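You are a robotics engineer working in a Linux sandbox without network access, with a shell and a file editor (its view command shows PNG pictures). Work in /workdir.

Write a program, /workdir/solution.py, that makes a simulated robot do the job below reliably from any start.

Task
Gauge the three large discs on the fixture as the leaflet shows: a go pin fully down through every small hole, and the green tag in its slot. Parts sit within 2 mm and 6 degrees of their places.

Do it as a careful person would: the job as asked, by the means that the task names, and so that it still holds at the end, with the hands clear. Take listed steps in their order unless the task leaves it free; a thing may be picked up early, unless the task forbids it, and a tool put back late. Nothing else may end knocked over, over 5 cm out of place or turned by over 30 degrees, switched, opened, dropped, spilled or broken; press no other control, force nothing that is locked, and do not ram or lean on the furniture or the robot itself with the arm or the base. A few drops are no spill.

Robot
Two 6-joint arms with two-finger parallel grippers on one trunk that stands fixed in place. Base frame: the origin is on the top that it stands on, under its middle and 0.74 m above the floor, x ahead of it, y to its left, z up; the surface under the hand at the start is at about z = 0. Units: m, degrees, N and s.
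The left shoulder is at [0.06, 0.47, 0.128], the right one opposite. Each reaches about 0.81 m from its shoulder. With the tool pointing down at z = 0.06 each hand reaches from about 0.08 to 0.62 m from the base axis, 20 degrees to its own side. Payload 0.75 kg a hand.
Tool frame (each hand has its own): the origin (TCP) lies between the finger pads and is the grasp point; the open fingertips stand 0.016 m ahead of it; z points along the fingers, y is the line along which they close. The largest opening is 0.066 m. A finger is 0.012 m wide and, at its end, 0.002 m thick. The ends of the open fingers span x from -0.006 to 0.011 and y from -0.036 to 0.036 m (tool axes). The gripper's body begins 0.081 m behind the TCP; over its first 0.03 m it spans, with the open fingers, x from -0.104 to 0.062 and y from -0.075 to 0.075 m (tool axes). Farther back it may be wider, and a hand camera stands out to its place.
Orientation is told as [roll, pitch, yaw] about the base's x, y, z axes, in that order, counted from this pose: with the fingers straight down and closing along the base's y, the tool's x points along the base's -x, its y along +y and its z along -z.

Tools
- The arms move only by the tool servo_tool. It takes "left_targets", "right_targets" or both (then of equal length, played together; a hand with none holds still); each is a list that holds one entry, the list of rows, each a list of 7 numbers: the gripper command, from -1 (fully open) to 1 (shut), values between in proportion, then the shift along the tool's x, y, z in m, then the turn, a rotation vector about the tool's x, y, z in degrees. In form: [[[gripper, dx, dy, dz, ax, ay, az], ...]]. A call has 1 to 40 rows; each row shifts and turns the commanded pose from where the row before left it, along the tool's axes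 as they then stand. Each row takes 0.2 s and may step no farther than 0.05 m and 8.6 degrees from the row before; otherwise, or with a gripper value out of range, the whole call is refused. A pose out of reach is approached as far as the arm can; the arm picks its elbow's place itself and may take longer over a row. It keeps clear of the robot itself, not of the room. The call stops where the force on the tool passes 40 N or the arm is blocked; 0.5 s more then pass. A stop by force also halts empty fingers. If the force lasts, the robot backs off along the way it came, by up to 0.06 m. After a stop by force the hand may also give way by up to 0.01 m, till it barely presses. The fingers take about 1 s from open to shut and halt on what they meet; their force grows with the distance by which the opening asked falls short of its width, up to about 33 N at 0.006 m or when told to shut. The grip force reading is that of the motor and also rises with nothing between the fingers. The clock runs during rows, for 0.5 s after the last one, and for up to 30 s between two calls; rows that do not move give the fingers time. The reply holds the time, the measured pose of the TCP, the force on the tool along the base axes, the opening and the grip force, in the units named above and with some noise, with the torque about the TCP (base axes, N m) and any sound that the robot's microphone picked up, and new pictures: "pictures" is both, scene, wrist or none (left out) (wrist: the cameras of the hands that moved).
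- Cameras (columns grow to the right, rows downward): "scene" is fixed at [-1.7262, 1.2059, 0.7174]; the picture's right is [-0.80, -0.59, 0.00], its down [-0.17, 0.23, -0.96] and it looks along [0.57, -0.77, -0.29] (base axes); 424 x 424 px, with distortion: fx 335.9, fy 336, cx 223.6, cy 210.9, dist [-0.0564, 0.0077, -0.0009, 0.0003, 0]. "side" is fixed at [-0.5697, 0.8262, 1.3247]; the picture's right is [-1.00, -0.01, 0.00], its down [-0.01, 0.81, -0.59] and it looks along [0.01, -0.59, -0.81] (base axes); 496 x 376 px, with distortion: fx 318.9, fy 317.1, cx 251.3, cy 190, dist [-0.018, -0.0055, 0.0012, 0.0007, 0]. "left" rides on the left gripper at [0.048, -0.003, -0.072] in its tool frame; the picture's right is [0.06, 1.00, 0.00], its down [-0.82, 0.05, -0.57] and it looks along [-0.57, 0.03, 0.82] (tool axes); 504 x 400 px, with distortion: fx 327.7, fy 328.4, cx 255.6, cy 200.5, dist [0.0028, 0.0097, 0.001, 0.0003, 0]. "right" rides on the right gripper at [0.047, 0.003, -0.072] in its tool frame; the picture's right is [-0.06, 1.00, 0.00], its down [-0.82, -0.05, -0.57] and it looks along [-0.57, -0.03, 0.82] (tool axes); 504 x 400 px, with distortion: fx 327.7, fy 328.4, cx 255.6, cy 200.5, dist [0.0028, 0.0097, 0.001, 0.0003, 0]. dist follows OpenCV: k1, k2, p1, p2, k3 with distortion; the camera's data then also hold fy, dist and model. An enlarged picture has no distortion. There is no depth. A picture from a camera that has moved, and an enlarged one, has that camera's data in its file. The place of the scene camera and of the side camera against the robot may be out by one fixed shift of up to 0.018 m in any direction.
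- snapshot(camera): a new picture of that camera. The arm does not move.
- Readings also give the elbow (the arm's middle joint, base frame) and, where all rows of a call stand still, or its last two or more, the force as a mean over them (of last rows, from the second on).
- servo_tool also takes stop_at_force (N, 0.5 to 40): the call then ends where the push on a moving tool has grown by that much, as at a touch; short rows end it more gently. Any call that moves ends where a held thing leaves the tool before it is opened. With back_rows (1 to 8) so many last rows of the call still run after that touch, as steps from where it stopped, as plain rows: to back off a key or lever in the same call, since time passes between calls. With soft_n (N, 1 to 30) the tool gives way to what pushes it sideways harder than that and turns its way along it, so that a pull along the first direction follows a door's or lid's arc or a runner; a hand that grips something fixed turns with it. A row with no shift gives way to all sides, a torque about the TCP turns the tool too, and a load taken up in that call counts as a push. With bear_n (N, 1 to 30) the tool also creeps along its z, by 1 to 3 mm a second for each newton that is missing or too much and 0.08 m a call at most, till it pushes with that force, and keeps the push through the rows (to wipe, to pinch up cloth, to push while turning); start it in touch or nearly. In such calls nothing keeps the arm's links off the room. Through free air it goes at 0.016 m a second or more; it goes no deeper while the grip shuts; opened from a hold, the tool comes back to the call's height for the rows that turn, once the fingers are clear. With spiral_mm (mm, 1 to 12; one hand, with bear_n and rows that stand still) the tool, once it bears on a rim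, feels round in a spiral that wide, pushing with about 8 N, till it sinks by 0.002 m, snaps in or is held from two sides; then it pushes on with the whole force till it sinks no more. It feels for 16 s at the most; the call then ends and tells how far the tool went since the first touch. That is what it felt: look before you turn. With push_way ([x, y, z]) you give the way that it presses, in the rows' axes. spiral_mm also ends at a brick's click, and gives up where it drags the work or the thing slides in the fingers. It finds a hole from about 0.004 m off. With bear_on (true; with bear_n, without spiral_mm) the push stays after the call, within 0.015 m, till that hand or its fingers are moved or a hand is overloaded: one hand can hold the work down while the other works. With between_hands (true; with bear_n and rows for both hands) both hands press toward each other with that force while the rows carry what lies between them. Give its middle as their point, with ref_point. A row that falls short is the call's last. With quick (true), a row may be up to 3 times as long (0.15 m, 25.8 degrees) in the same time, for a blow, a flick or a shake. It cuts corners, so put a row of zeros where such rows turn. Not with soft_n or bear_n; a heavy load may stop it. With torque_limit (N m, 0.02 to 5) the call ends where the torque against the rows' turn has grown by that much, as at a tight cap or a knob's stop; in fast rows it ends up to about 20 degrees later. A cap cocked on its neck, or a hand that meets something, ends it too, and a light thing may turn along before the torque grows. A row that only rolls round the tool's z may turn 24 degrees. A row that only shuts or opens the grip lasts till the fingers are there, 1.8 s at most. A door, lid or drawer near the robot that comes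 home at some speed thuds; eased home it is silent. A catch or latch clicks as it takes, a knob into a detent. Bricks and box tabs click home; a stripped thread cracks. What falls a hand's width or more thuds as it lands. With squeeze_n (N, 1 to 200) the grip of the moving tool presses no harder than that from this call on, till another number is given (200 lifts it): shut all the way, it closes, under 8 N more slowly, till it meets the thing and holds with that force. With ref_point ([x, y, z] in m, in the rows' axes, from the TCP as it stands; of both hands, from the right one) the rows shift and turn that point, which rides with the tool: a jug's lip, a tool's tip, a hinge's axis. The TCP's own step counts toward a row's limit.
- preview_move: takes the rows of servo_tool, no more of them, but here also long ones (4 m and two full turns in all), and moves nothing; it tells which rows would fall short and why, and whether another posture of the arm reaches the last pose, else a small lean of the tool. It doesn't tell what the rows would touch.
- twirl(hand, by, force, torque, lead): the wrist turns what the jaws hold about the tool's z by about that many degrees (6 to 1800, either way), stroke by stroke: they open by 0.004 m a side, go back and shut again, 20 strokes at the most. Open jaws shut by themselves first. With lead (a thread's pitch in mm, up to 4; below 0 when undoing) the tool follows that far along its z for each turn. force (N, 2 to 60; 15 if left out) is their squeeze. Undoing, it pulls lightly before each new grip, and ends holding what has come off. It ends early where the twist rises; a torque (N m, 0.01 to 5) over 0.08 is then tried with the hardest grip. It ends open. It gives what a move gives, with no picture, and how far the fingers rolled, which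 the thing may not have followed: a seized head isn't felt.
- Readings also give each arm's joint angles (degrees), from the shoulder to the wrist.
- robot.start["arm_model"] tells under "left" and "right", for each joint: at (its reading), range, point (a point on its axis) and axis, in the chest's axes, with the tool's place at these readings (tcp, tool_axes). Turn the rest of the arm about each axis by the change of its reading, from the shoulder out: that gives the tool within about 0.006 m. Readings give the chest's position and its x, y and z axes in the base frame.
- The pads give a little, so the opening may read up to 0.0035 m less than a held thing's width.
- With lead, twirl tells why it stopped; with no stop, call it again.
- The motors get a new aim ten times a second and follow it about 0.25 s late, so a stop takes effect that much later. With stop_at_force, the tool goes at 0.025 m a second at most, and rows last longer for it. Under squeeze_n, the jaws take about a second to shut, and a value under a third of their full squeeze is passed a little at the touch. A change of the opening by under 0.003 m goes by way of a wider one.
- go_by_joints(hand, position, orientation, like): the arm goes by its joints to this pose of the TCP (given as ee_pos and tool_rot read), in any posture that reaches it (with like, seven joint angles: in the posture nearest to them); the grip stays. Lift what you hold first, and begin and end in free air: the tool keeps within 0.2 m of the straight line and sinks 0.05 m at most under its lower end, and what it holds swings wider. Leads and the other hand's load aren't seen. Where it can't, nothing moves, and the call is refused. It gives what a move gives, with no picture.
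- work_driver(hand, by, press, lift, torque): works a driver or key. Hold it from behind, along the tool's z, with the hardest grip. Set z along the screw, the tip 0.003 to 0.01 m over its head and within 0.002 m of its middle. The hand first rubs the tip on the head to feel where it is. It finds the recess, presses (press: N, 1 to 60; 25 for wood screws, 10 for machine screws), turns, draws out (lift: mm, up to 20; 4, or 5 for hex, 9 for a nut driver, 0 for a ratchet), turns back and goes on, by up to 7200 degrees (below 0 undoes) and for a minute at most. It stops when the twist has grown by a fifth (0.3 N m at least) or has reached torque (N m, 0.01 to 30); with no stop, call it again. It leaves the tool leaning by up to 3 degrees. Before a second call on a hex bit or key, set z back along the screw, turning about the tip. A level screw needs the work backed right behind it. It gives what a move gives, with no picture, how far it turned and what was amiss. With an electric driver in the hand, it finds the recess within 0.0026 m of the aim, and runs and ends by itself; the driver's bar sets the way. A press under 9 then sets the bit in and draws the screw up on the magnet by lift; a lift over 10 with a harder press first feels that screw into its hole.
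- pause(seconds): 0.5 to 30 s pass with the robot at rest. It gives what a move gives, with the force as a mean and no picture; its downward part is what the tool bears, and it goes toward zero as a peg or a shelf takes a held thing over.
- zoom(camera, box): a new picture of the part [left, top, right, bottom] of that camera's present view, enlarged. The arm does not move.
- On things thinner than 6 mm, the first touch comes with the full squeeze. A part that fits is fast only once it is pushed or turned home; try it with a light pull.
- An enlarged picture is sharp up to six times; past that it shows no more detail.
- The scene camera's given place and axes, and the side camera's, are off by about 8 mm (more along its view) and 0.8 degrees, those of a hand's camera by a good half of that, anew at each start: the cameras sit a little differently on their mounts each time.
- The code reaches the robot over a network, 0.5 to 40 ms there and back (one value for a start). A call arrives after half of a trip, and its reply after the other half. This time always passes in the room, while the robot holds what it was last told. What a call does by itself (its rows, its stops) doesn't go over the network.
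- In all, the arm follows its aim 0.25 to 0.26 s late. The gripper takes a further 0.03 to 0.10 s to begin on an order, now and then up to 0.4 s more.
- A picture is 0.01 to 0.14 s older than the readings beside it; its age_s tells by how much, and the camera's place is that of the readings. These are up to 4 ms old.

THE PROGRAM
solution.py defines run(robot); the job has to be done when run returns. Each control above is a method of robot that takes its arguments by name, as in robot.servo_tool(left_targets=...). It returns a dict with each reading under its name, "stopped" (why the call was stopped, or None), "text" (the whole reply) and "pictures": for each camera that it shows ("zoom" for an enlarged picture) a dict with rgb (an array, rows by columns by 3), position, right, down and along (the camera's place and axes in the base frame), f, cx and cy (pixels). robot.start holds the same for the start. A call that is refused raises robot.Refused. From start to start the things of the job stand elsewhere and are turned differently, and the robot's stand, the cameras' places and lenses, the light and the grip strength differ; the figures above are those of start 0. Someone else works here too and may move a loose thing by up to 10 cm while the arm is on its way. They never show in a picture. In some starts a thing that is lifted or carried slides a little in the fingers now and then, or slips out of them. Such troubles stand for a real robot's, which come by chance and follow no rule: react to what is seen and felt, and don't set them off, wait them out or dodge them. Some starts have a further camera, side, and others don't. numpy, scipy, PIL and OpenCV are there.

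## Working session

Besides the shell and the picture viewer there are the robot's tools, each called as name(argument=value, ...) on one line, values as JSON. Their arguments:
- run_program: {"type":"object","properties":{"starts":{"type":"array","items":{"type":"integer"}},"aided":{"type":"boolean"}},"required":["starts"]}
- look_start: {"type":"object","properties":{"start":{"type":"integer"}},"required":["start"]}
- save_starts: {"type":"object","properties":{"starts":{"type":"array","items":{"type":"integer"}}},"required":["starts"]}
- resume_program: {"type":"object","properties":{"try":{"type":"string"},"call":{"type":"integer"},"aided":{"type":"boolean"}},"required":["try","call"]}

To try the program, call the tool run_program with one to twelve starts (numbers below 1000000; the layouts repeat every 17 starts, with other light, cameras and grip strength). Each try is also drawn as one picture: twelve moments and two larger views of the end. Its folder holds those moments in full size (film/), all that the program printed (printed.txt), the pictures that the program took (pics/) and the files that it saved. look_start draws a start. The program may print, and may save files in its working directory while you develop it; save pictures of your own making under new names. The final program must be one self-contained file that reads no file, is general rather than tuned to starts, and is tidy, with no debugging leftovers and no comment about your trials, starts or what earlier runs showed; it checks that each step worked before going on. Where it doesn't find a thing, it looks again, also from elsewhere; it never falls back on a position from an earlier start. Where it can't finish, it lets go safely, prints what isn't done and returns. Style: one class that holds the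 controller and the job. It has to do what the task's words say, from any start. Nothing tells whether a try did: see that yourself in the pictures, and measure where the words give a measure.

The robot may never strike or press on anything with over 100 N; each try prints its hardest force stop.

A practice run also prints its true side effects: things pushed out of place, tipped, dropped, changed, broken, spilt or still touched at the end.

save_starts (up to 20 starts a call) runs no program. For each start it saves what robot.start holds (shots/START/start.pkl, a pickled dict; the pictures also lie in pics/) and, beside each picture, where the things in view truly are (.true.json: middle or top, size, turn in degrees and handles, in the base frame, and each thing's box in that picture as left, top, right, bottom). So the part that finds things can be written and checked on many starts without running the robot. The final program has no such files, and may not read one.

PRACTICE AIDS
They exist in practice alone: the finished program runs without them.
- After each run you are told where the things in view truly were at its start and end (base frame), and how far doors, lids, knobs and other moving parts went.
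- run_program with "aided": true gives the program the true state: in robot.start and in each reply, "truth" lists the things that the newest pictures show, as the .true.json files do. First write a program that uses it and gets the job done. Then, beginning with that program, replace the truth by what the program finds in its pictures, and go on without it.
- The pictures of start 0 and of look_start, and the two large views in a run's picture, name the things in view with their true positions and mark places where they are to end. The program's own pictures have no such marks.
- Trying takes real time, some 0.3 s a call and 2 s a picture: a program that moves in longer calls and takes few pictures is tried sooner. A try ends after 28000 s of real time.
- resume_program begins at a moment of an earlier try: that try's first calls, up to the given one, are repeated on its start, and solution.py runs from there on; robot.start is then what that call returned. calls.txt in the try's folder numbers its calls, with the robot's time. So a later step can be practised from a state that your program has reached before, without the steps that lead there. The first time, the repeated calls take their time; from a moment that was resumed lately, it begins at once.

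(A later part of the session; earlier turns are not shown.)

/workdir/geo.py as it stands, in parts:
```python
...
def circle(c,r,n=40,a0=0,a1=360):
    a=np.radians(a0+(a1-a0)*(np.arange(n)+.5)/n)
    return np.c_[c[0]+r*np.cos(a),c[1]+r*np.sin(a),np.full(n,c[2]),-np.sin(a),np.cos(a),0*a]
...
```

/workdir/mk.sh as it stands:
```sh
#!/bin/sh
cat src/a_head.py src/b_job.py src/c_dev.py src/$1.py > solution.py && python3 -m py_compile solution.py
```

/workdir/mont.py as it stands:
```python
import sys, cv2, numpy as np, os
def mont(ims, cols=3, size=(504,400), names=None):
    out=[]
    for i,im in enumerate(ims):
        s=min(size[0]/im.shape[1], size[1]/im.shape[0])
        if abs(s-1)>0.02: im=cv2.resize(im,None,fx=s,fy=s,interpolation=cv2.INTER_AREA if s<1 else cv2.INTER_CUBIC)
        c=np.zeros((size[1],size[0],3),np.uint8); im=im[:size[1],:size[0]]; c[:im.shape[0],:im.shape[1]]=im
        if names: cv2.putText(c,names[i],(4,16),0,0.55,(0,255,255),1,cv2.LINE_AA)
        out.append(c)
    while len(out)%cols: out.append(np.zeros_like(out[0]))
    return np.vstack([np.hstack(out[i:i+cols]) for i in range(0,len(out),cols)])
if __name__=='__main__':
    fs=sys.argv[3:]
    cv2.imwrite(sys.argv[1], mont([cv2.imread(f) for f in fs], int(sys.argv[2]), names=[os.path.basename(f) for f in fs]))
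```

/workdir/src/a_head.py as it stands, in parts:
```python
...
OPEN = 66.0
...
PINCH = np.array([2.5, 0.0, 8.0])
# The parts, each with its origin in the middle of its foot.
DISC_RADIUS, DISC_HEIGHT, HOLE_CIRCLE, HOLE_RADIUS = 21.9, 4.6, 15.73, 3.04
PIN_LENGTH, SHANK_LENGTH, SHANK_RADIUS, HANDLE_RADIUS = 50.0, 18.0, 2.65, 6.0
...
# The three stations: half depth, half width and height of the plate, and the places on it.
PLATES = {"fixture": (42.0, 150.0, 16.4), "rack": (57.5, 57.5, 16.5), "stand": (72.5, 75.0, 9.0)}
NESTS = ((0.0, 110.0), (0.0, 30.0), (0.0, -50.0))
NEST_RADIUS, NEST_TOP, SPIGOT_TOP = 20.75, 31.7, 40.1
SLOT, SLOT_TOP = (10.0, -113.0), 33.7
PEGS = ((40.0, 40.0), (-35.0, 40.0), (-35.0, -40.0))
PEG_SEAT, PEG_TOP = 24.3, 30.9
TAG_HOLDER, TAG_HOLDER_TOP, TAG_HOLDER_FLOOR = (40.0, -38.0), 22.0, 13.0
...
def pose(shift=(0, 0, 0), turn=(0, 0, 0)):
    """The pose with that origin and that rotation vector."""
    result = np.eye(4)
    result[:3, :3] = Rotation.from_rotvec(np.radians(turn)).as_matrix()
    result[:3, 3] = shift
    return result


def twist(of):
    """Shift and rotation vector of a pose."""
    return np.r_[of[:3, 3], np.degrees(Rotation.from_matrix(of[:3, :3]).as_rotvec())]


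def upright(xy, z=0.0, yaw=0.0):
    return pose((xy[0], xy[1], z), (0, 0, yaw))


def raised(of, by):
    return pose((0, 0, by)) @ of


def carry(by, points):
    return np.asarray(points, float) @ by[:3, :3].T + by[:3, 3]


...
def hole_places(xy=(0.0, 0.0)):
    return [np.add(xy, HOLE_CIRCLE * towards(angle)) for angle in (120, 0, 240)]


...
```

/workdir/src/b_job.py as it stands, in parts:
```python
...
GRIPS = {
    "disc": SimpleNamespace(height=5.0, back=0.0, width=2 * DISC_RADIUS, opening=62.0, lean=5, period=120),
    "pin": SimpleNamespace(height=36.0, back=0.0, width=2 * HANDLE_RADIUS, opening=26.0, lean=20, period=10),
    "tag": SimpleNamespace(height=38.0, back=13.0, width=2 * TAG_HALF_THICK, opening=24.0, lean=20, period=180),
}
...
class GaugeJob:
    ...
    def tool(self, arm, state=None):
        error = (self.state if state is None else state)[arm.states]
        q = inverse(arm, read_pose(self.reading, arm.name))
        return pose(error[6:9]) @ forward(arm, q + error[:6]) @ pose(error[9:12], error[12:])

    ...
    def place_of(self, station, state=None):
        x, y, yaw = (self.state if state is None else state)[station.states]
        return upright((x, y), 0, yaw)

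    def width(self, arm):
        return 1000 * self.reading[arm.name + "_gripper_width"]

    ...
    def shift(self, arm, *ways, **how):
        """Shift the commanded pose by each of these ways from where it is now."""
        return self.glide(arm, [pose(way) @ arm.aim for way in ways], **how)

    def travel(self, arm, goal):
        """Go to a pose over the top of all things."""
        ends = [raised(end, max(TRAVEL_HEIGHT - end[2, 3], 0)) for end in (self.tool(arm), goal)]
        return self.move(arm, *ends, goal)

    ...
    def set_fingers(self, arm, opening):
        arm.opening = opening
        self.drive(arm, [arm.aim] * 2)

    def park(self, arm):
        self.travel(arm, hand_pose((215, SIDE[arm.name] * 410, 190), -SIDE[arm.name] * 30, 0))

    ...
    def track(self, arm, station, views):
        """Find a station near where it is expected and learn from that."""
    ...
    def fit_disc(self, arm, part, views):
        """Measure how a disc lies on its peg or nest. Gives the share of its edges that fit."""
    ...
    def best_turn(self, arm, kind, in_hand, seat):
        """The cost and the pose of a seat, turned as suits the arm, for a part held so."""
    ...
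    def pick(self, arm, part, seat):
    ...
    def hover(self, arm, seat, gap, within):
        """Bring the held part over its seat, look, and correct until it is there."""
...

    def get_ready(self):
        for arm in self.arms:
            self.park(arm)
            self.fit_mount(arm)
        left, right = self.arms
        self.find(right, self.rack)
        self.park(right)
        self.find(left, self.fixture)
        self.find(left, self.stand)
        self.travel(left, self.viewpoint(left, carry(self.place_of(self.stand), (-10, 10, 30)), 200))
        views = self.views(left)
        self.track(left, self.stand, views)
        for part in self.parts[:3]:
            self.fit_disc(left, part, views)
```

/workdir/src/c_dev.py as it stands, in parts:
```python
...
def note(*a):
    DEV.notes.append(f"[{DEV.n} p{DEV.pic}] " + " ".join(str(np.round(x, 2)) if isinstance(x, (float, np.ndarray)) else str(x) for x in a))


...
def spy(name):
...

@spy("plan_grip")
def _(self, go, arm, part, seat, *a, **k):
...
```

```bash
cd /workdir && cat runs/007_start1/notes.txt; ls runs/007_start1/pics | grep png | tr '\n' ' '; cat > show.py <<'EOF'
"""show.py RUN cols scale id id ... : pictures of a run with the fitted edges (negative id: bare)"""
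import sys, glob, pickle, cv2, numpy as np
from types import SimpleNamespace
from mont import mont
def folder(run): return sorted(glob.glob(f'runs/{run}') or glob.glob(f'runs/{run}*'))[0]
def files(d): return [None]+sorted((f for f in glob.glob(d+'/pics/*.png') if '/000_' not in f),key=lambda f:int(f.split('/')[-1].split('_')[0]))
if __name__=='__main__':
    d=folder(sys.argv[1]); F=files(d); D=pickle.load(open(d+'/log.pkl','rb')); k=float(sys.argv[3]); ims=[]; names=[]
    for a in sys.argv[4:]:
        for i in (range(int(a.split(':')[0]),int(a.split(':')[1])+1) if ':' in a else [int(a)]):
            im=cv2.resize(cv2.imread(F[abs(i)]),None,fx=k,fy=k,interpolation=cv2.INTER_CUBIC)
            for j,tag,U in D['fits']:
                if j==i:
                    for u in U: cv2.circle(im,(int(round(((u[0]+.5)*k-.5)*16)),int(round(((u[1]+.5)*k-.5)*16))),12,{'held':(255,0,255),'part':(0,255,255),'failed':(255,255,0)}.get(tag,(0,0,255)),-1,cv2.LINE_AA,4)
            ims.append(im); names.append(str(abs(i)))
    cv2.imwrite('my/a.png',mont(ims,int(sys.argv[2]),(int(504*k),int(400*k)),names))
EOF
python3 show.py 007 4 1 3:18
```

```text
[6 p3]   see right rack 606 0.87 innov [ 1.46  4.47  0.63  1.18 -0.43  0.3 ] sd [0.38 0.52 0.14] at [ 296.04 -277.51   22.43]
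[9 p4]   see left fixture 693 0.94 innov [15.38  8.77 -1.79  2.43 -4.25  0.22] sd [0.35 0.45 0.12] at [267.13  -9.94   2.58]
[11 p5]   see left stand 588 0.92 innov [-1.41  3.31  0.65  0.87  0.33  0.22] sd [0.41 0.54 0.15] at [271.26 277.24  15.01]
[13 p6]   see left stand 618 0.95 innov [1.8  2.08 1.58 0.2  0.29 0.36] sd [0.16 0.15 0.1 ] at [271.2  274.52  13.79]
[13 p6]   disc 1.0 [40.19 40.02 24.19  0.01  0.09 37.8 ]
[13 p6]   disc 1.0 [-35.    40.02  24.2   -0.05  -0.01  82.03]
[13 p6]   disc 0.99 [-35.   -40.16  24.15   0.21  -0.08  25.08]
[13 p6] PLAN disc lean 5.0 heading -28.41 q [ 31.54  -3.95 134.51  -0.29  44.5    3.34] strain 0.01
[15 p7]   see left stand 426 0.97 innov [ 1.81 -0.09  0.89 -0.12  0.06  0.44] sd [0.11 0.15 0.12] at [271.08 275.72  13.47]
[15 p7]   disc 1.0 [40.19 39.98 24.05  0.16  0.17 37.8 ]
[17 p7]   settle True 1 from [ 1.42 -2.36  4.59] to [ 1.14 -1.23  2.83] [-0.91 -0.44  0.4 ] trim [ 0.25  0.48 -0.04 -0.58  0.24  0.27]
[18 p8]   see left stand 320 0.98 innov [ 0.67 -0.84  0.63  0.47 -0.02  0.15] sd [0.06 0.13 0.12] at [271.38 275.99  13.59]
[20 p9]   see left stand 308 0.93 innov [ 0.04 -0.57  0.19  0.21  0.04  0.11] sd [0.07 0.09 0.1 ] at [271.52 276.04  13.61]
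[22 p9]   settle True 2 from [ 0.39 -1.78  1.31] to [ 0.67 -0.98  0.58] [-0.38 -0.39  0.22] trim [ 0.17  0.67 -0.03 -0.83  0.44  0.28]
[24 p11]   see left stand 518 0.92 innov [-0.09  0.11  0.16 -0.11 -0.04 -0.02] sd [0.06 0.07 0.08] at [271.52 276.01  13.59]
[25 p11]   fingers 0 42.8 23.2
[26 p12]   see left stand 211 0.86 innov [ 0.01 -0.1  -0.18  0.58  0.1   0.18] sd [0.07 0.09 0.12] at [271.46 275.98  13.61]
[30 p14]   held disc True 266 0.95 moved [ 0.19 -0.06 -0.48  0.24 -0.13 -0.03] foot [ 3.56  0.   12.64] axis [ -5.16   0.11 -57.07] w 42.8
[33 p16]   held disc True 266 0.95 moved [ 0.05 -0.01 -0.06 -0.12 -0.12  0.09] foot [ 3.61  0.   12.57] axis [ -5.04  -0.02 -57.08] w 42.8
[33 p16]   see left fixture 637 0.94 innov [-1.44 -1.34 -0.6  -0.02 -0.32  0.23] sd [0.06 0.13 0.05] at [264.59 -11.19  -0.6 ]
[35 p16]   settle True 2 from [ 0.83  0.27 33.71] to [ 0.74  0.36 -0.25] [ 0.04 -0.23 -0.01] trim [ 0.12  0.64  0.1  -0.01  0.3  -0.2 ]
[37 p18]   held disc True 267 0.95 moved [ 0.01  0.   -0.03 -0.01  0.05  0.01] foot [ 3.62  0.01 12.55] axis [ -5.09  -0.04 -57.07] w 42.8
[37 p18]   see left fixture 488 0.96 innov [-0.09 -0.3  -0.34  0.03 -0.06  0.13] sd [0.06 0.12 0.05] at [264.68 -11.04  -0.58]
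[37 p18]   settle True 0 from [0.47 0.28 0.11] to [0.47 0.28 0.11] [ 0.03 -0.23 -0.15] trim [ 0.12  0.64  0.1  -0.01  0.3  -0.2 ]
[40 p20]   held disc True 263 0.94 moved [-0.01 -0.02 -0.02 -0.04  0.01 -0.01] foot [ 3.62 -0.01 12.53] axis [ -5.09  -0.08 -57.07] w 42.8
[40 p20]   see left fixture 414 0.96 innov [ 0.11 -0.05  0.04  0.   -0.    0.03] sd [0.1  0.12 0.05] at [264.72 -11.07  -0.57]
[40 p20] disc at [ 0.4   0.37  1.34  0.08 -0.29  0.01] [0.2, 0.9, 9.9]
[41 p20]   fingers 60 60.1 0.0
[44 p22]   see left fixture 789 0.86 innov [ 0.5  -0.13  0.21 -0.35 -0.3  -0.17] sd [0.04 0.09 0.03] at [264.28 -11.6   -0.73]
[44 p22]   disc 0.93 [  0.05 110.14  32.17  -0.37  -0.31   0.09]
[45 p22] PLAN pin lean 25.0 heading 72.43 q [ 18.54 -14.95 147.51  34.38  37.21 -79.76] strain 0.03
[47 p23]   see right rack 574 0.86 innov [-0.11  0.21 -0.16 -0.35  0.13  0.32] sd [0.11 0.11 0.08] at [ 296.74 -277.58   21.96]
[48 p23]   settle True 0 from [0.82 0.5  3.32] to [0.82 0.5  3.32] [ 0.53 -0.53  0.07] trim [0. 0. 0. 0. 0. 0.]
[49 p24]   see right rack 450 0.86 innov [ 0.04  0.09  0.08 -0.07  0.11  0.02] sd [0.08 0.12 0.09] at [ 296.88 -277.6    21.92]
[51 p25]   see right rack 379 0.91 innov [ 0.2  -0.44  0.05  0.04 -0.   -0.09] sd [0.06 0.13 0.08] at [ 297.18 -277.44   21.87]
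[53 p25]   settle True 2 from [1.74 1.29 3.73] to [ 0.51 -0.54  1.15] [ 0.18 -0.21 -0.15] trim [ 0.07  0.46  0.09 -0.88  0.39  0.63]
[55 p27]   see right rack 518 0.9 innov [ 0.12  0.17  0.05 -0.1  -0.02  0.  ] sd [0.05 0.1  0.06] at [ 297.22 -277.41   21.87]
[56 p27]   fingers 0 10.4 22.9
[57 p28]   see right rack 276 0.94 innov [ 0.07 -0.61  0.07 -0.04  0.01 -0.15] sd [0.06 0.14 0.09] at [ 297.19 -276.92   21.92]
[61 p30]   held pin True 62 0.86 moved [-0.14  0.53  0.22  0.5  -0.91 -0.36] foot [16.74 -0.56 41.37] axis [-23.51   0.84 -52.25] w 10.4
[64 p32]   held pin True 74 1.0 moved [-0.18  0.13  0.46  0.09  0.33 -0.06] foot [16.75 -0.5  41.74] axis [-23.81   0.95 -52.11] w 10.4
[64 p32]   see right fixture 215 0.96 innov [-0.44 -2.46 -0.25  0.94 -0.55  0.91] sd [0.11 0.31 0.13] at [268.42 -11.11  -0.16]
[66 p32]   settle True 2 from [ 4.83 -4.95 24.44] to [ 0.28 -0.59 -1.51] [-0.24  0.11  0.16] trim [ 0.12 -0.06  0.65  0.22 -0.23 -0.12]
[68 p34]   held pin True 72 0.97 moved [-0.08 -0.07  0.11 -0.26  0.17  0.13] foot [16.77 -0.38 41.82] axis [-23.97   0.66 -52.04] w 10.4
[68 p34]   see right fixture 289 0.91 innov [-0.01 -0.58  0.43 -0.09  0.01 -0.1 ] sd [0.06 0.17 0.12] at [268.07 -11.2   -0.21]
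[68 p34]   settle True 0 from [ 0.76 -0.49 -1.96] to [ 0.76 -0.49 -1.96] [-0.37  0.44  0.26] trim [ 0.12 -0.06  0.65  0.22 -0.23 -0.12]
[70 p36]   held pin True 72 0.97 moved [-0.03  0.01  0.06  0.01  0.03 -0.01] foot [16.76 -0.38 41.87] axis [-24.     0.67 -52.03] w 10.4
[70 p36]   see right fixture 288 0.91 innov [ 0.08  0.    0.11 -0.05  0.02 -0.02] sd [0.06 0.17 0.12] at [267.97 -11.18  -0.22]
[75 p36]   settle True 5 from [ 0.75 -0.47  8.94] to [0.33 0.08 1.76] [ 0.    0.06 -0.14] trim [ 0.19 -0.03  0.64  0.36 -0.27 -0.31]
[77 p38]   held pin True 68 0.92 moved [ 0.01  0.04 -0.04  0.06  0.09 -0.04] foot [16.83 -0.38 41.8 ] axis [-24.08   0.75 -51.99] w 10.4
[77 p38]   see right fixture 305 0.95 innov [-0.07 -0.09 -0.07 -0.04 -0.03 -0.08] sd [0.04 0.14 0.11] at [267.79 -11.2   -0.24]
[79 p38]   settle True 2 from [0.43 0.01 1.88] to [ 0.33 -0.11 -0.12] [ 0.03  0.09 -0.01] trim [ 0.12  0.01  0.47  0.48 -0.17 -0.47]
[81 p40]   held pin True 68 0.92 moved [ 0.02 -0.01 -0.05 -0.12 -0.04  0.06] foot [16.83 -0.3  41.76] axis [-24.05   0.61 -52.01] w 10.4
[81 p40]   see right fixture 311 0.95 innov [-0.05 -0.17  0.13 -0.08 -0.03 -0.04] sd [0.04 0.14 0.11] at [267.61 -11.22  -0.26]
[81 p40]   settle True 0 from [ 0.42 -0.05 -0.17] to [ 0.42 -0.05 -0.17] [0.12 0.24 0.03] trim [ 0.12  0.01  0.47  0.48 -0.17 -0.47]
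[84 p42]   see right fixture 299 0.94 innov [-0.08 -0.07  0.32 -0.01  0.02  0.15] sd [0.04 0.13 0.11] at [267.73 -11.24  -0.25]
[84 p42] pin at [ 0.73  0.54 -1.67  0.35 -0.12  0.18] [0.9, 3.0, 4.2]
[87 p44]   see right fixture 307 0.92 innov [-0.36 -0.32 -0.24 -0.08  0.28  0.15] sd [0.04 0.12 0.11] at [267.87 -11.39  -0.22]
[87 p44] pin at [  0.76   1.21 -10.06   0.27   0.09   0.13] [1.4, 2.9, 3.4]
[90 p46]   see right fixture 300 0.91 innov [ 0.13 -0.18  0.22  0.07  0.09  0.13] sd [0.05 0.11 0.11] at [268.07 -11.39  -0.19]
[90 p46] pin at [  0.8    1.19 -17.9    0.21   0.14   0.14] [1.2, 2.9, 4.1]
000_left.png 000_right.png 000_scene.png 000_side.png 002_left.png 005_right.png 007_right.png 011_left.png 013_left.png 016_left.png 018_left.png 022_left.png 024_left.png 028_left.png 029_zoom.png 031_left.png 034_left.png 035_zoom.png 038_left.png 039_zoom.png 042_left.png 043_zoom.png 046_left.png 047_zoom.png 050_left.png 051_zoom.png 055_right.png 057_right.png 060_right.png 063_right.png 064_zoom.png 067_right.png 070_right.png 071_zoom.png 074_right.png 075_zoom.png 078_right.png 079_zoom.png 080_right.png 081_zoom.png 089_right.png 090_zoom.png 094_right.png 095_zoom.png 097_right.png 098_zoom.png 100_right.png 101_zoom.png 104_right.png 105_zoom.png 
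```

View /workdir/my/a.png

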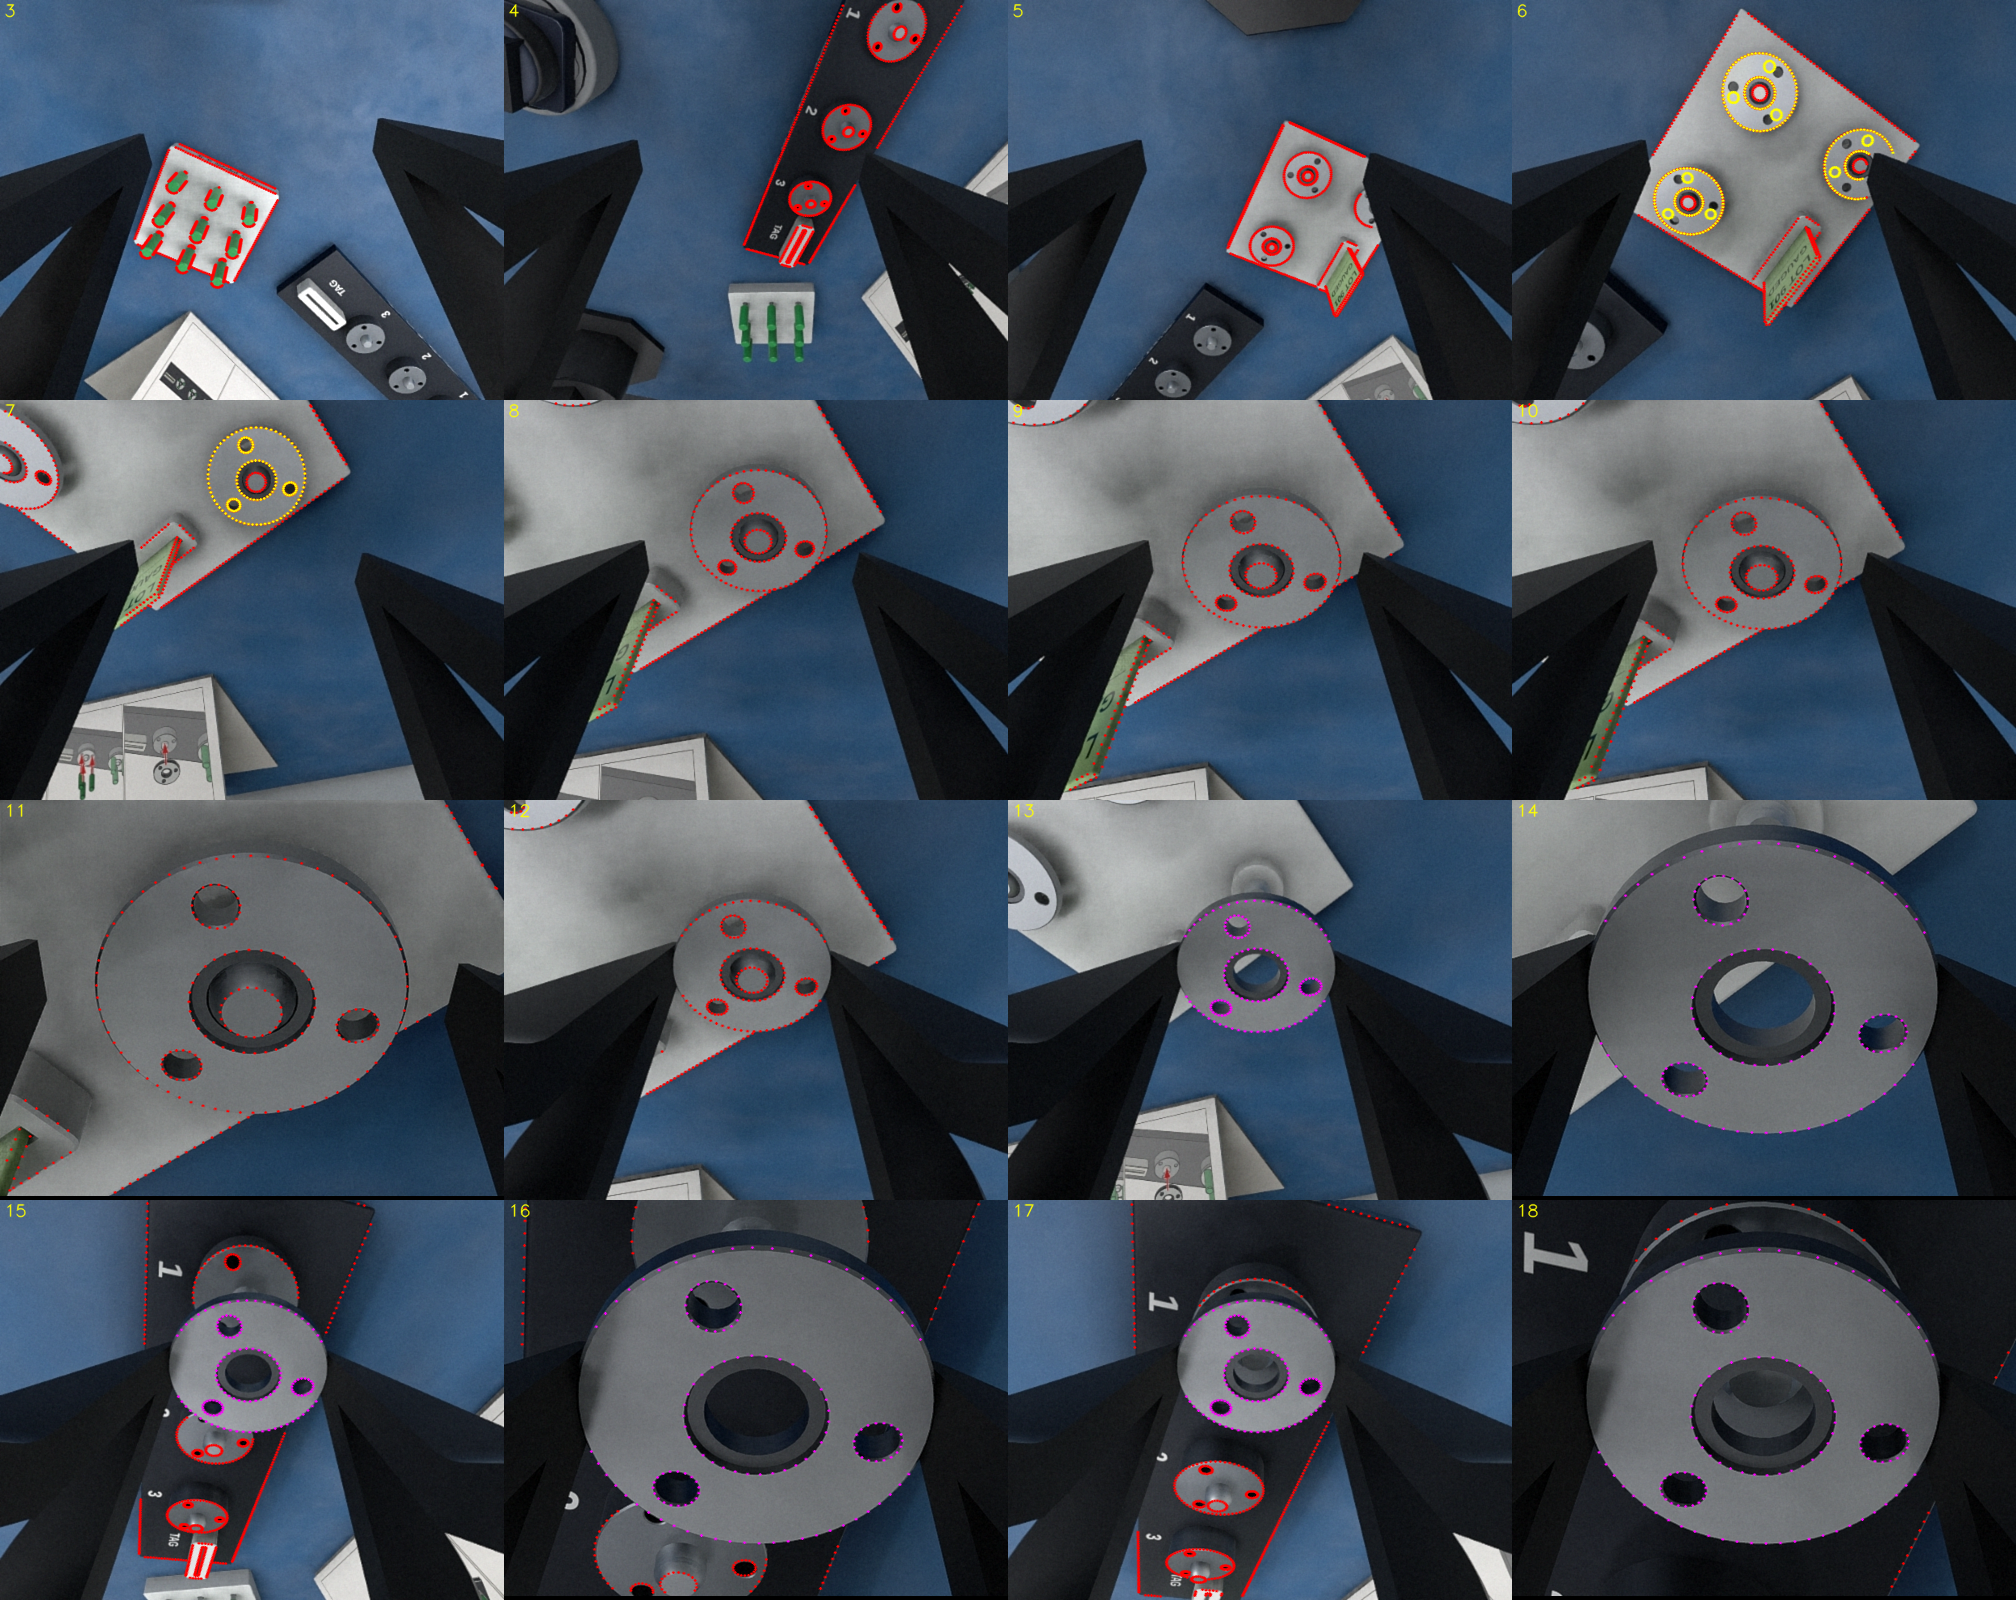

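```bash
cd /workdir && python3 show.py 007 4 1 21 22 23 26 28 29 -30 31 33 39 40 -40 -42 -44 45 -46
```

```text
(no output)
```

View /workdir/my/a.png

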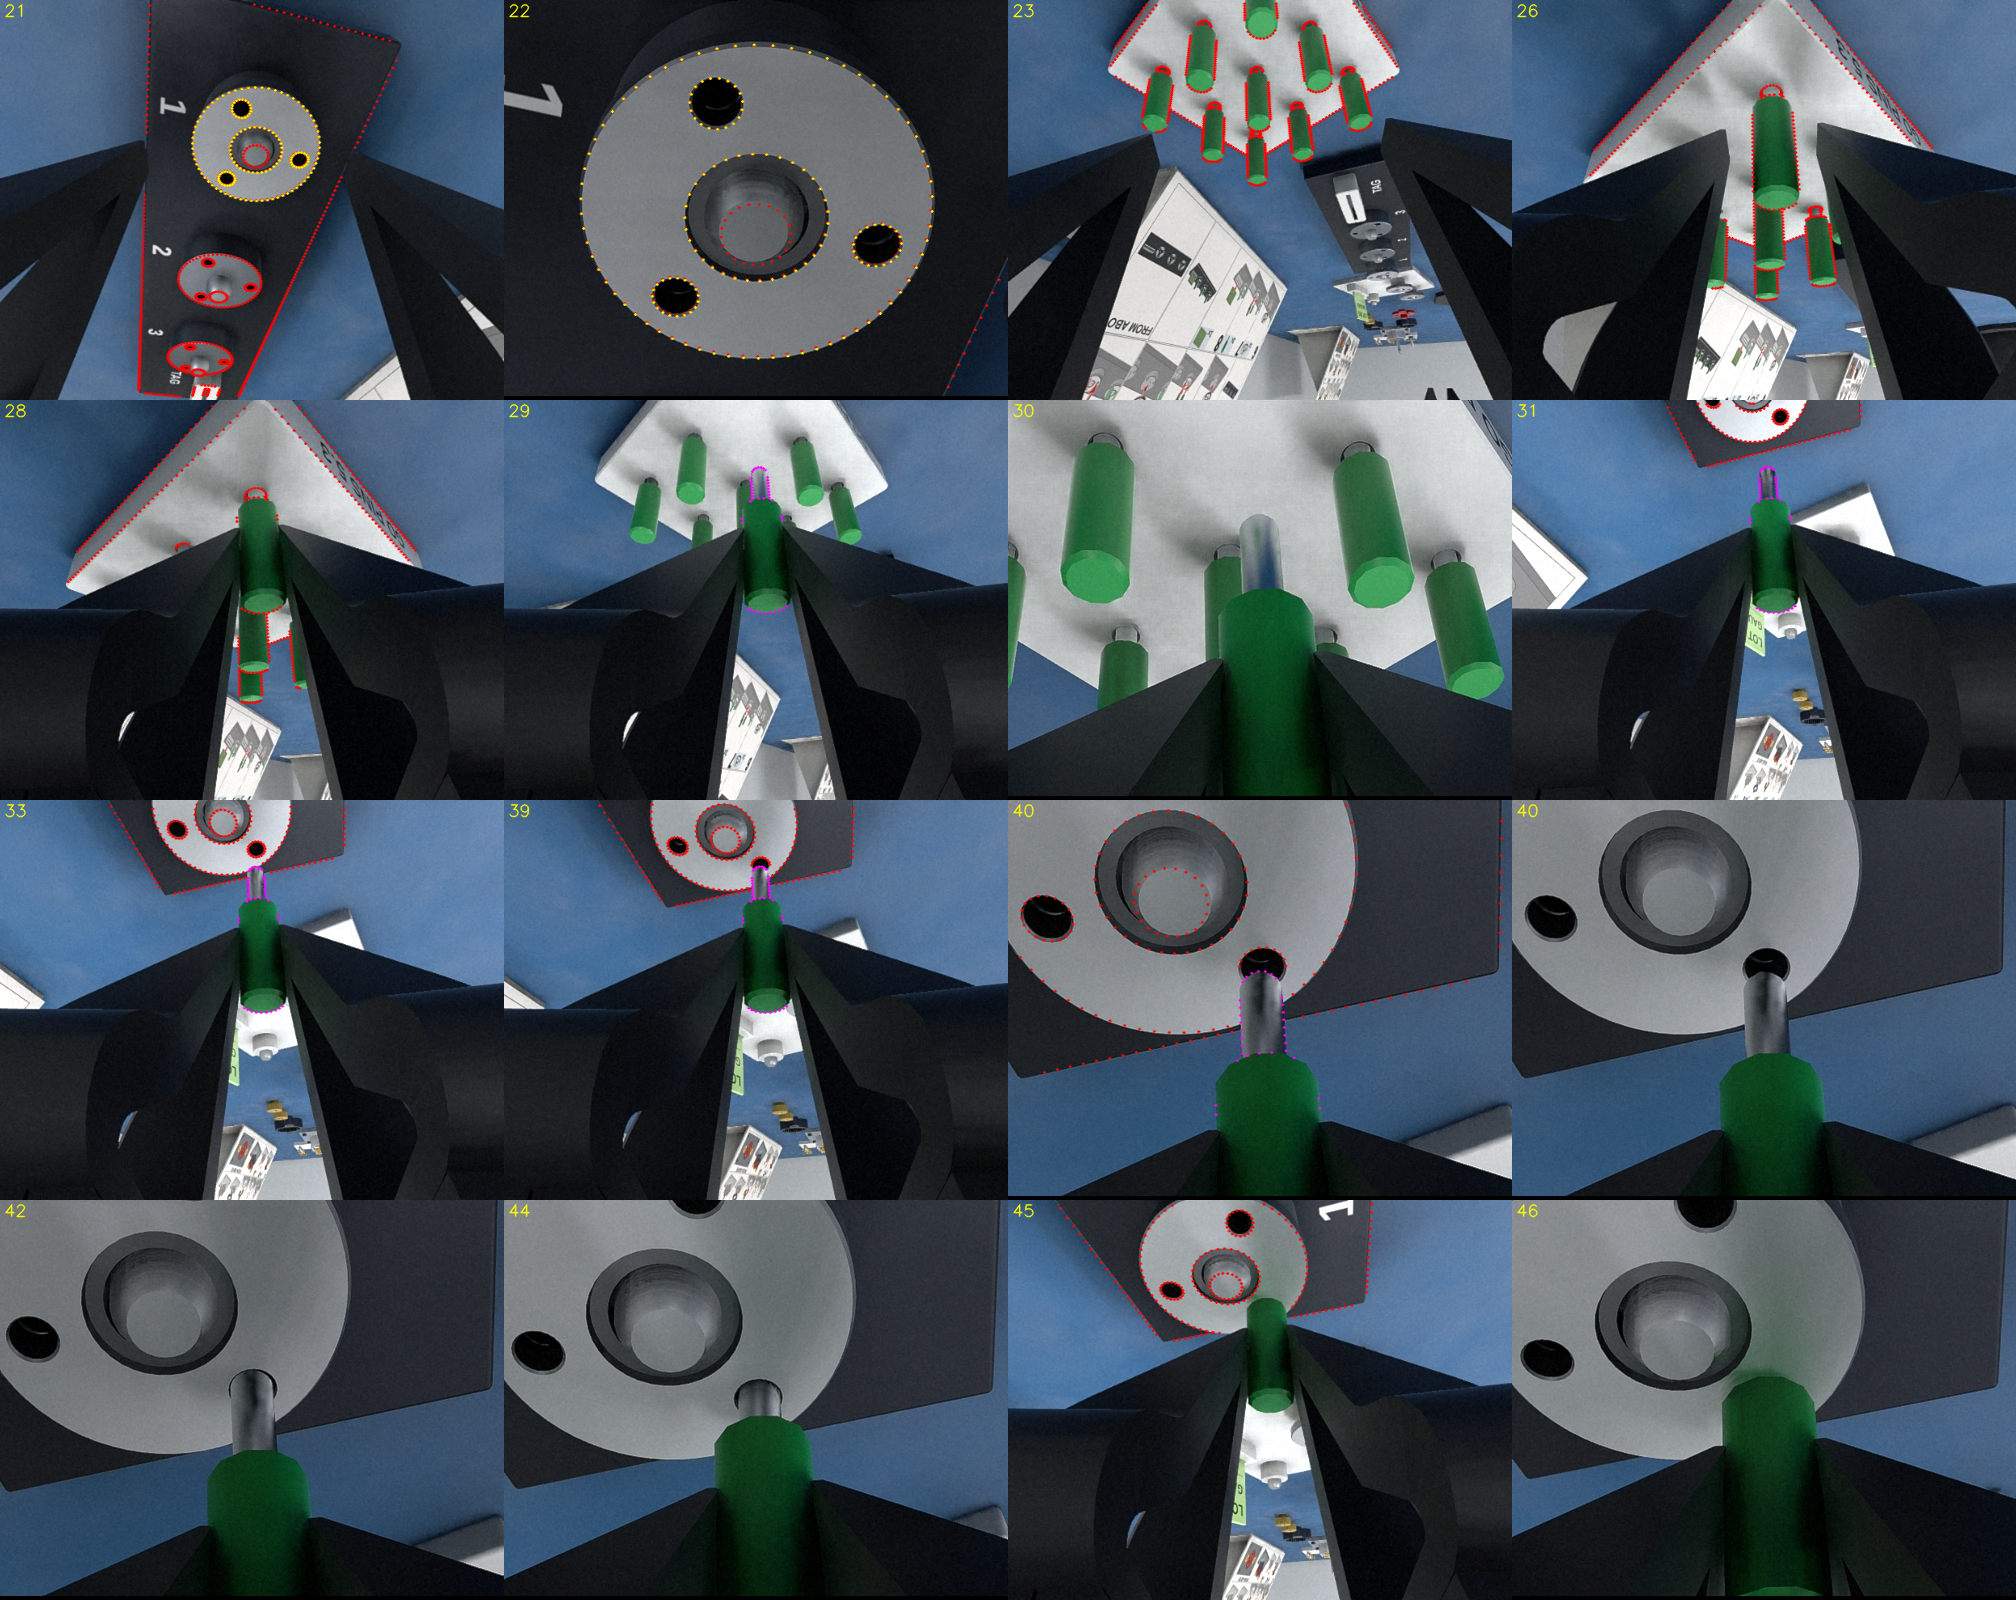

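```bash
cd /workdir && python3 - <<'EOF'
p='/workdir/src/a_head.py'; s=open(p).read()
s=s.replace("21.9, 4.6, 15.73, 3.04","21.9, 5.0, 15.73, 3.04").replace("(42.0, 150.0, 16.4)","(42.0, 150.0, 16.7)").replace("(72.5, 75.0, 9.0)","(72.5, 75.0, 9.2)")
s=s.replace("20.75, 31.7, 40.1","20.75, 32.0, 40.4").replace("SLOT, SLOT_TOP = (10.0, -113.0), 33.7","SLOT, SLOT_TOP, SLOT_FLOOR = (10.0, -113.0), 34.0, 18.0").replace("24.3, 30.9","24.0, 31.1")
open(p,'w').write(s)
p='/workdir/src/b_job.py'; s=open(p).read()
s=s.replace("height=5.0","height=6.0")
s=s.replace('''    def get_ready(self):''','''    def offset(self, arm, seat):
        """The held part's pose in the frame of its seat."""
        return inv(self.place_of(self.fixture) @ seat) @ self.tool(arm) @ arm.held.pose

    def lower(self, arm, seat):
        """Go down in steps until the part is home or the hand no longer follows. Gives the height left."""
        height, pressed = self.offset(arm, seat)[2, 3], 0.0
        while height > 0.3 and pressed < 7:
            step = min(height + 3, 12 - pressed, 9)
            self.shift(arm, (0, 0, -step), pace=2.5)
            before, height = height, self.offset(arm, seat)[2, 3]
            pressed = max(pressed + step - (before - height), 0)
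        return height

    def get_ready(self):''')
open(p,'w').write(s)
p='/workdir/src/c_dev.py'; s=open(p).read()
s=s.replace('''@spy("plan_grip")''','''@spy("shift")
def _(self, go, arm, *ways, **k):
    a = self.tool(arm); r = go(); b = self.tool(arm); p = arm.held.pose[:3, 3] if arm.held else PINCH
    note("    shift", np.array(ways[-1], float), "went", carry(b, p) - carry(a, p), twist(b @ inv(a))[3:], "F", self.reading[arm.name + "_force"]); return r


@spy("lower")
def _(self, go, arm, seat, *a, **k):
    r = go(); note("  LOWERED", r, twist(self.offset(arm, seat)) if arm.held else None); return r


@spy("plan_grip")''')
open(p,'w').write(s)
EOF
cat > src/e1.py <<'EOF'


def experiment(self):
    self.get_ready()
    left, right = self.arms
    F = lambda: self.place_of(self.fixture)
    pins = sorted(self.parts[3:12], key=lambda p: norm(carry(self.place_of(self.rack), p.pose[:3, 3]) - right.shoulder))
    def put(arm, part, seat, depth, within):
        note("=====", part.kind)
        self.pick(arm, part, seat)
        seat = self.best_turn(arm, part.kind, part.pose, seat)[1]
        self.travel(arm, raised(F() @ seat @ inv(part.pose), depth + 22))
        for attempt in range(4):
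            if self.width(arm) < GRIPS[part.kind].width - 4: note("LOST"); arm.held = part.home = None; self.set_fingers(arm, OPEN); return
            self.hover(arm, seat, depth + 4, within)
            h = self.lower(arm, seat)
            views = self.views(arm, carry(F() @ seat, (0, 0, depth))); self.track(arm, self.fixture, views)
            note("  AT", twist(self.offset(arm, seat)))
            if h < depth - 5: break
            self.shift(arm, (0, 0, 25))
        self.set_fingers(arm, {"disc": 56, "pin": 20, "tag": 16}[part.kind])
        part.home, part.pose, arm.held = self.fixture, seat, None
        self.shift(arm, (0, 0, 40), pace=10)
        views = self.views(arm, carry(F() @ seat, (0, 0, depth))); self.track(arm, self.fixture, views)
        if part.kind == "disc": self.fit_disc(arm, part, views)
    for k, xy in enumerate(NESTS):
        put(left, self.parts[k], upright(xy, NEST_TOP), 8.4, (0.7, 1.5, 0.6))
        self.park(left)
        for hole in hole_places(xy):
            put(right, pins.pop(0), upright(hole, NEST_TOP + DISC_HEIGHT - 18), 18, (0.6, 1.5, 0.8))
        self.park(right)
    put(left, self.parts[12], upright(SLOT, SLOT_FLOOR), 16, (0.6, 1.5, 0.6))
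    self.park(left)
EOF
./mk.sh e1
```

```text
(no output)
```

run_program(starts=[0,4,16,2], aided=true)

```text
start 0: the program ran to its end; ended at 769 s after 732 calls; force stops 0; side effects: none; picture: runs/008_start0/film.png
truly, at the start (base frame, m): gauged tag middle [0.199, 0.208, 0.041], turned -102.0 degrees; large flange disc middle [0.142, 0.3, 0.027], turned -50.0 degrees; large flange disc middle [0.125, 0.221, 0.027], turned 13.0 degrees; large flange disc middle [0.215, 0.284, 0.027], turned -94.0 degrees; gauge fixture middle [0.208, -0.06, 0.02], turned -90.0 degrees; leaflet middle [0.463, -0.185, 0.133], turned -92.0 degrees; pin rack middle [0.227, -0.348, 0.009], turned -124.0 degrees; disc stand middle [0.168, 0.253, 0.016], turned -102.0 degrees
truly, at the end (base frame, m): gauged tag middle [0.218, -0.173, 0.048], turned -90.0 degrees; large flange disc middle [0.208, -0.03, 0.035], turned -120.0 degrees; large flange disc middle [0.208, -0.11, 0.035], turned 36.0 degrees; large flange disc middle [0.208, 0.05, 0.035], turned -120.0 degrees; pin rack middle [0.206, -0.367, 0.009], turned -124.0 degrees; disc stand middle [0.161, 0.264, 0.016], turned -102.0 degrees; thumb nut middle [0.278, 0.555, 0.008], turned -90.0 degrees; gearbox cover middle [0.183, 0.585, 0.008], turned -86.0 degrees; thumb nut middle [0.278, 0.62, 0.008], turned -90.0 degrees; leaflet middle [0.463, -0.185, 0.133], turned -92.0 degrees; ring gear middle [0.178, 0.73, 0.009], turned -84.0 degrees; ring gear middle [0.278, 0.73, 0.009], turned -98.0 degrees; gauge fixture middle [0.208, -0.06, 0.02], turned -90.0 degrees
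calls 732 pictures 336 time 769.0

start 4: the program ran to its end; ended at 293 s after 261 calls; force stops 0; side effects: hg disc0 is still touched; picture: runs/008_start4/film.png
truly, at the start (base frame, m): gauged tag middle [0.251, 0.26, 0.041], turned -94.0 degrees; large flange disc middle [0.181, 0.344, 0.027], turned -42.0 degrees; large flange disc middle [0.176, 0.264, 0.027], turned 21.0 degrees; large flange disc middle [0.256, 0.338, 0.027], turned -86.0 degrees; go pin middle [0.192, -0.294, 0.03], turned -125.0 degrees; leaflet middle [0.495, 0.11, 0.133], turned -97.0 degrees; gauge fixture middle [0.308, 0.04, 0.02], turned -90.0 degrees; pin rack middle [0.183, -0.244, 0.009], turned -125.0 degrees; disc stand middle [0.213, 0.301, 0.016], turned -94.0 degrees
truly, at the end (base frame, m): gauged tag middle [0.248, 0.264, 0.041], turned -92.0 degrees; large flange disc middle [0.304, 0.071, 0.047], turned -121.0 degrees; go pin middle [0.171, -0.201, 0.03], turned -125.0 degrees; go pin middle [0.151, -0.231, 0.03], turned -125.0 degrees; large flange disc middle [0.173, 0.264, 0.027], turned 23.0 degrees; go pin middle [0.201, -0.221, 0.03], turned -124.0 degrees; go pin middle [0.181, -0.251, 0.03], turned -124.0 degrees; large flange disc middle [0.308, 0.15, 0.035], turned -120.0 degrees; go pin middle [0.231, -0.241, 0.03], turned -123.0 degrees; go pin middle [0.211, -0.271, 0.03], turned -124.0 degrees; gauge fixture middle [0.308, 0.04, 0.02], turned -90.0 degrees; leaflet middle [0.495, 0.11, 0.133], turned -97.0 degrees; pin rack middle [0.181, -0.251, 0.009], turned -124.0 degrees; disc stand middle [0.209, 0.303, 0.016], turned -92.0 degrees
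            ^^^^^^^^^^^^^^^^^^^^^^^^^^^^^^^^^^^^^^^^^^^^
  File "solution.py", line 532, in drive
    self.reading = self.robot.servo_tool(**{arm.name + "_targets": [rows]}, **options)
                   ~~~~~~~~~~~~~~~~~~~~~^^^^^^^^^^^^^^^^^^^^^^^^^^^^^^^^^^^^^^^^^^^^^^
  File "solution.py", line 846, in call
    r = getattr(s.robot, name)(**k)
           ~~~~~~~~~~~~^^
Refused: row 1 steps farther than a row can; nothing moved

calls 260 pictures 110 time 292.8

start 16: the program ran to its end; ended at 28 s after 18 calls; force stops 0; side effects: none; picture: runs/008_start16/film.png
truly, at the start (base frame, m): gauged tag middle [0.111, 0.266, 0.041], turned -67.0 degrees; large flange disc middle [0.012, 0.309, 0.027], turned -15.0 degrees; large flange disc middle [0.042, 0.235, 0.027], turned 48.0 degrees; large flange disc middle [0.081, 0.338, 0.027], turned -59.0 degrees; leaflet middle [0.396, -0.018, 0.133], turned -99.0 degrees; gauge fixture middle [0.108, -0.01, 0.02], turned -90.0 degrees; pin rack middle [0.089, -0.273, 0.009], turned -116.0 degrees; disc stand middle [0.059, 0.285, 0.016], turned -67.0 degrees
truly, at the end (base frame, m): gauged tag middle [0.111, 0.266, 0.041], turned -67.0 degrees; large flange disc middle [0.012, 0.309, 0.027], turned -15.0 degrees; large flange disc middle [0.042, 0.235, 0.027], turned 48.0 degrees; large flange disc middle [0.081, 0.338, 0.027], turned -59.0 degrees; go pin middle [0.137, -0.257, 0.03], turned -116.0 degrees; go pin middle [0.121, -0.289, 0.03], turned -116.0 degrees; disc stand middle [0.059, 0.285, 0.016], turned -67.0 degrees; pin rack middle [0.089, -0.273, 0.009], turned -116.0 degrees; thumb nut middle [0.178, 0.605, 0.008], turned -90.0 degrees; gearbox cover middle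 [0.083, 0.635, 0.008], turned -86.0 degrees; gauge fixture middle [0.108, -0.01, 0.02], turned -90.0 degrees; leaflet middle [0.396, -0.018, 0.133], turned -99.0 degrees
            ^^^^^^^^^^^^^^^^^^^^^^^^^^^^^^^^^^^^^^^^^^^^
  File "solution.py", line 532, in drive
    self.reading = self.robot.servo_tool(**{arm.name + "_targets": [rows]}, **options)
                   ~~~~~~~~~~~~~~~~~~~~~^^^^^^^^^^^^^^^^^^^^^^^^^^^^^^^^^^^^^^^^^^^^^^
  File "solution.py", line 846, in call
    r = getattr(s.robot, name)(**k)
           ~~~~~~~~~~~~^^
Refused: row 1 steps farther than a row can; nothing moved

calls 17 pictures 7 time 27.6

start 2: the program ran to its end; ended at 637 s after 564 calls; force stops 0; side effects: none; picture: runs/008_start2/film.png
truly, at the start (base frame, m): gauged tag middle [0.338, 0.274, 0.041], turned -80.0 degrees; large flange disc middle [0.25, 0.338, 0.027], turned -28.0 degrees; large flange disc middle [0.264, 0.259, 0.027], turned 35.0 degrees; large flange disc middle [0.324, 0.351, 0.027], turned -72.0 degrees; gauge fixture middle [0.308, -0.01, 0.02], turned -90.0 degrees; leaflet middle [0.564, 0.083, 0.133], turned -92.0 degrees; pin rack middle [0.206, -0.269, 0.009], turned -98.0 degrees; disc stand middle [0.292, 0.305, 0.016], turned -80.0 degrees
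truly, at the end (base frame, m): gauged tag middle [0.317, -0.123, 0.048], turned -90.0 degrees; large flange disc middle [0.308, 0.02, 0.035], turned -120.0 degrees; large flange disc middle [0.308, -0.06, 0.035], turned 0.0 degrees; go pin middle [0.324, -0.06, 0.044], turned -93.0 degrees; large flange disc middle [0.308, 0.1, 0.035], turned -120.0 degrees; go pin middle [0.3, -0.073, 0.044], turned -78.0 degrees; pin rack middle [0.186, -0.296, 0.009], turned -99.0 degrees; disc stand middle [0.277, 0.314, 0.016], turned -80.0 degrees; gearbox cover middle [0.283, 0.635, 0.008], turned -86.0 degrees; ring gear middle [0.278, 0.78, 0.009], turned -84.0 degrees; gauge fixture middle [0.308, -0.01, 0.02], turned -90.0 degrees; ring gear middle [0.378, 0.78, 0.009], turned -98.0 degrees
calls 564 pictures 242 time 636.5
```

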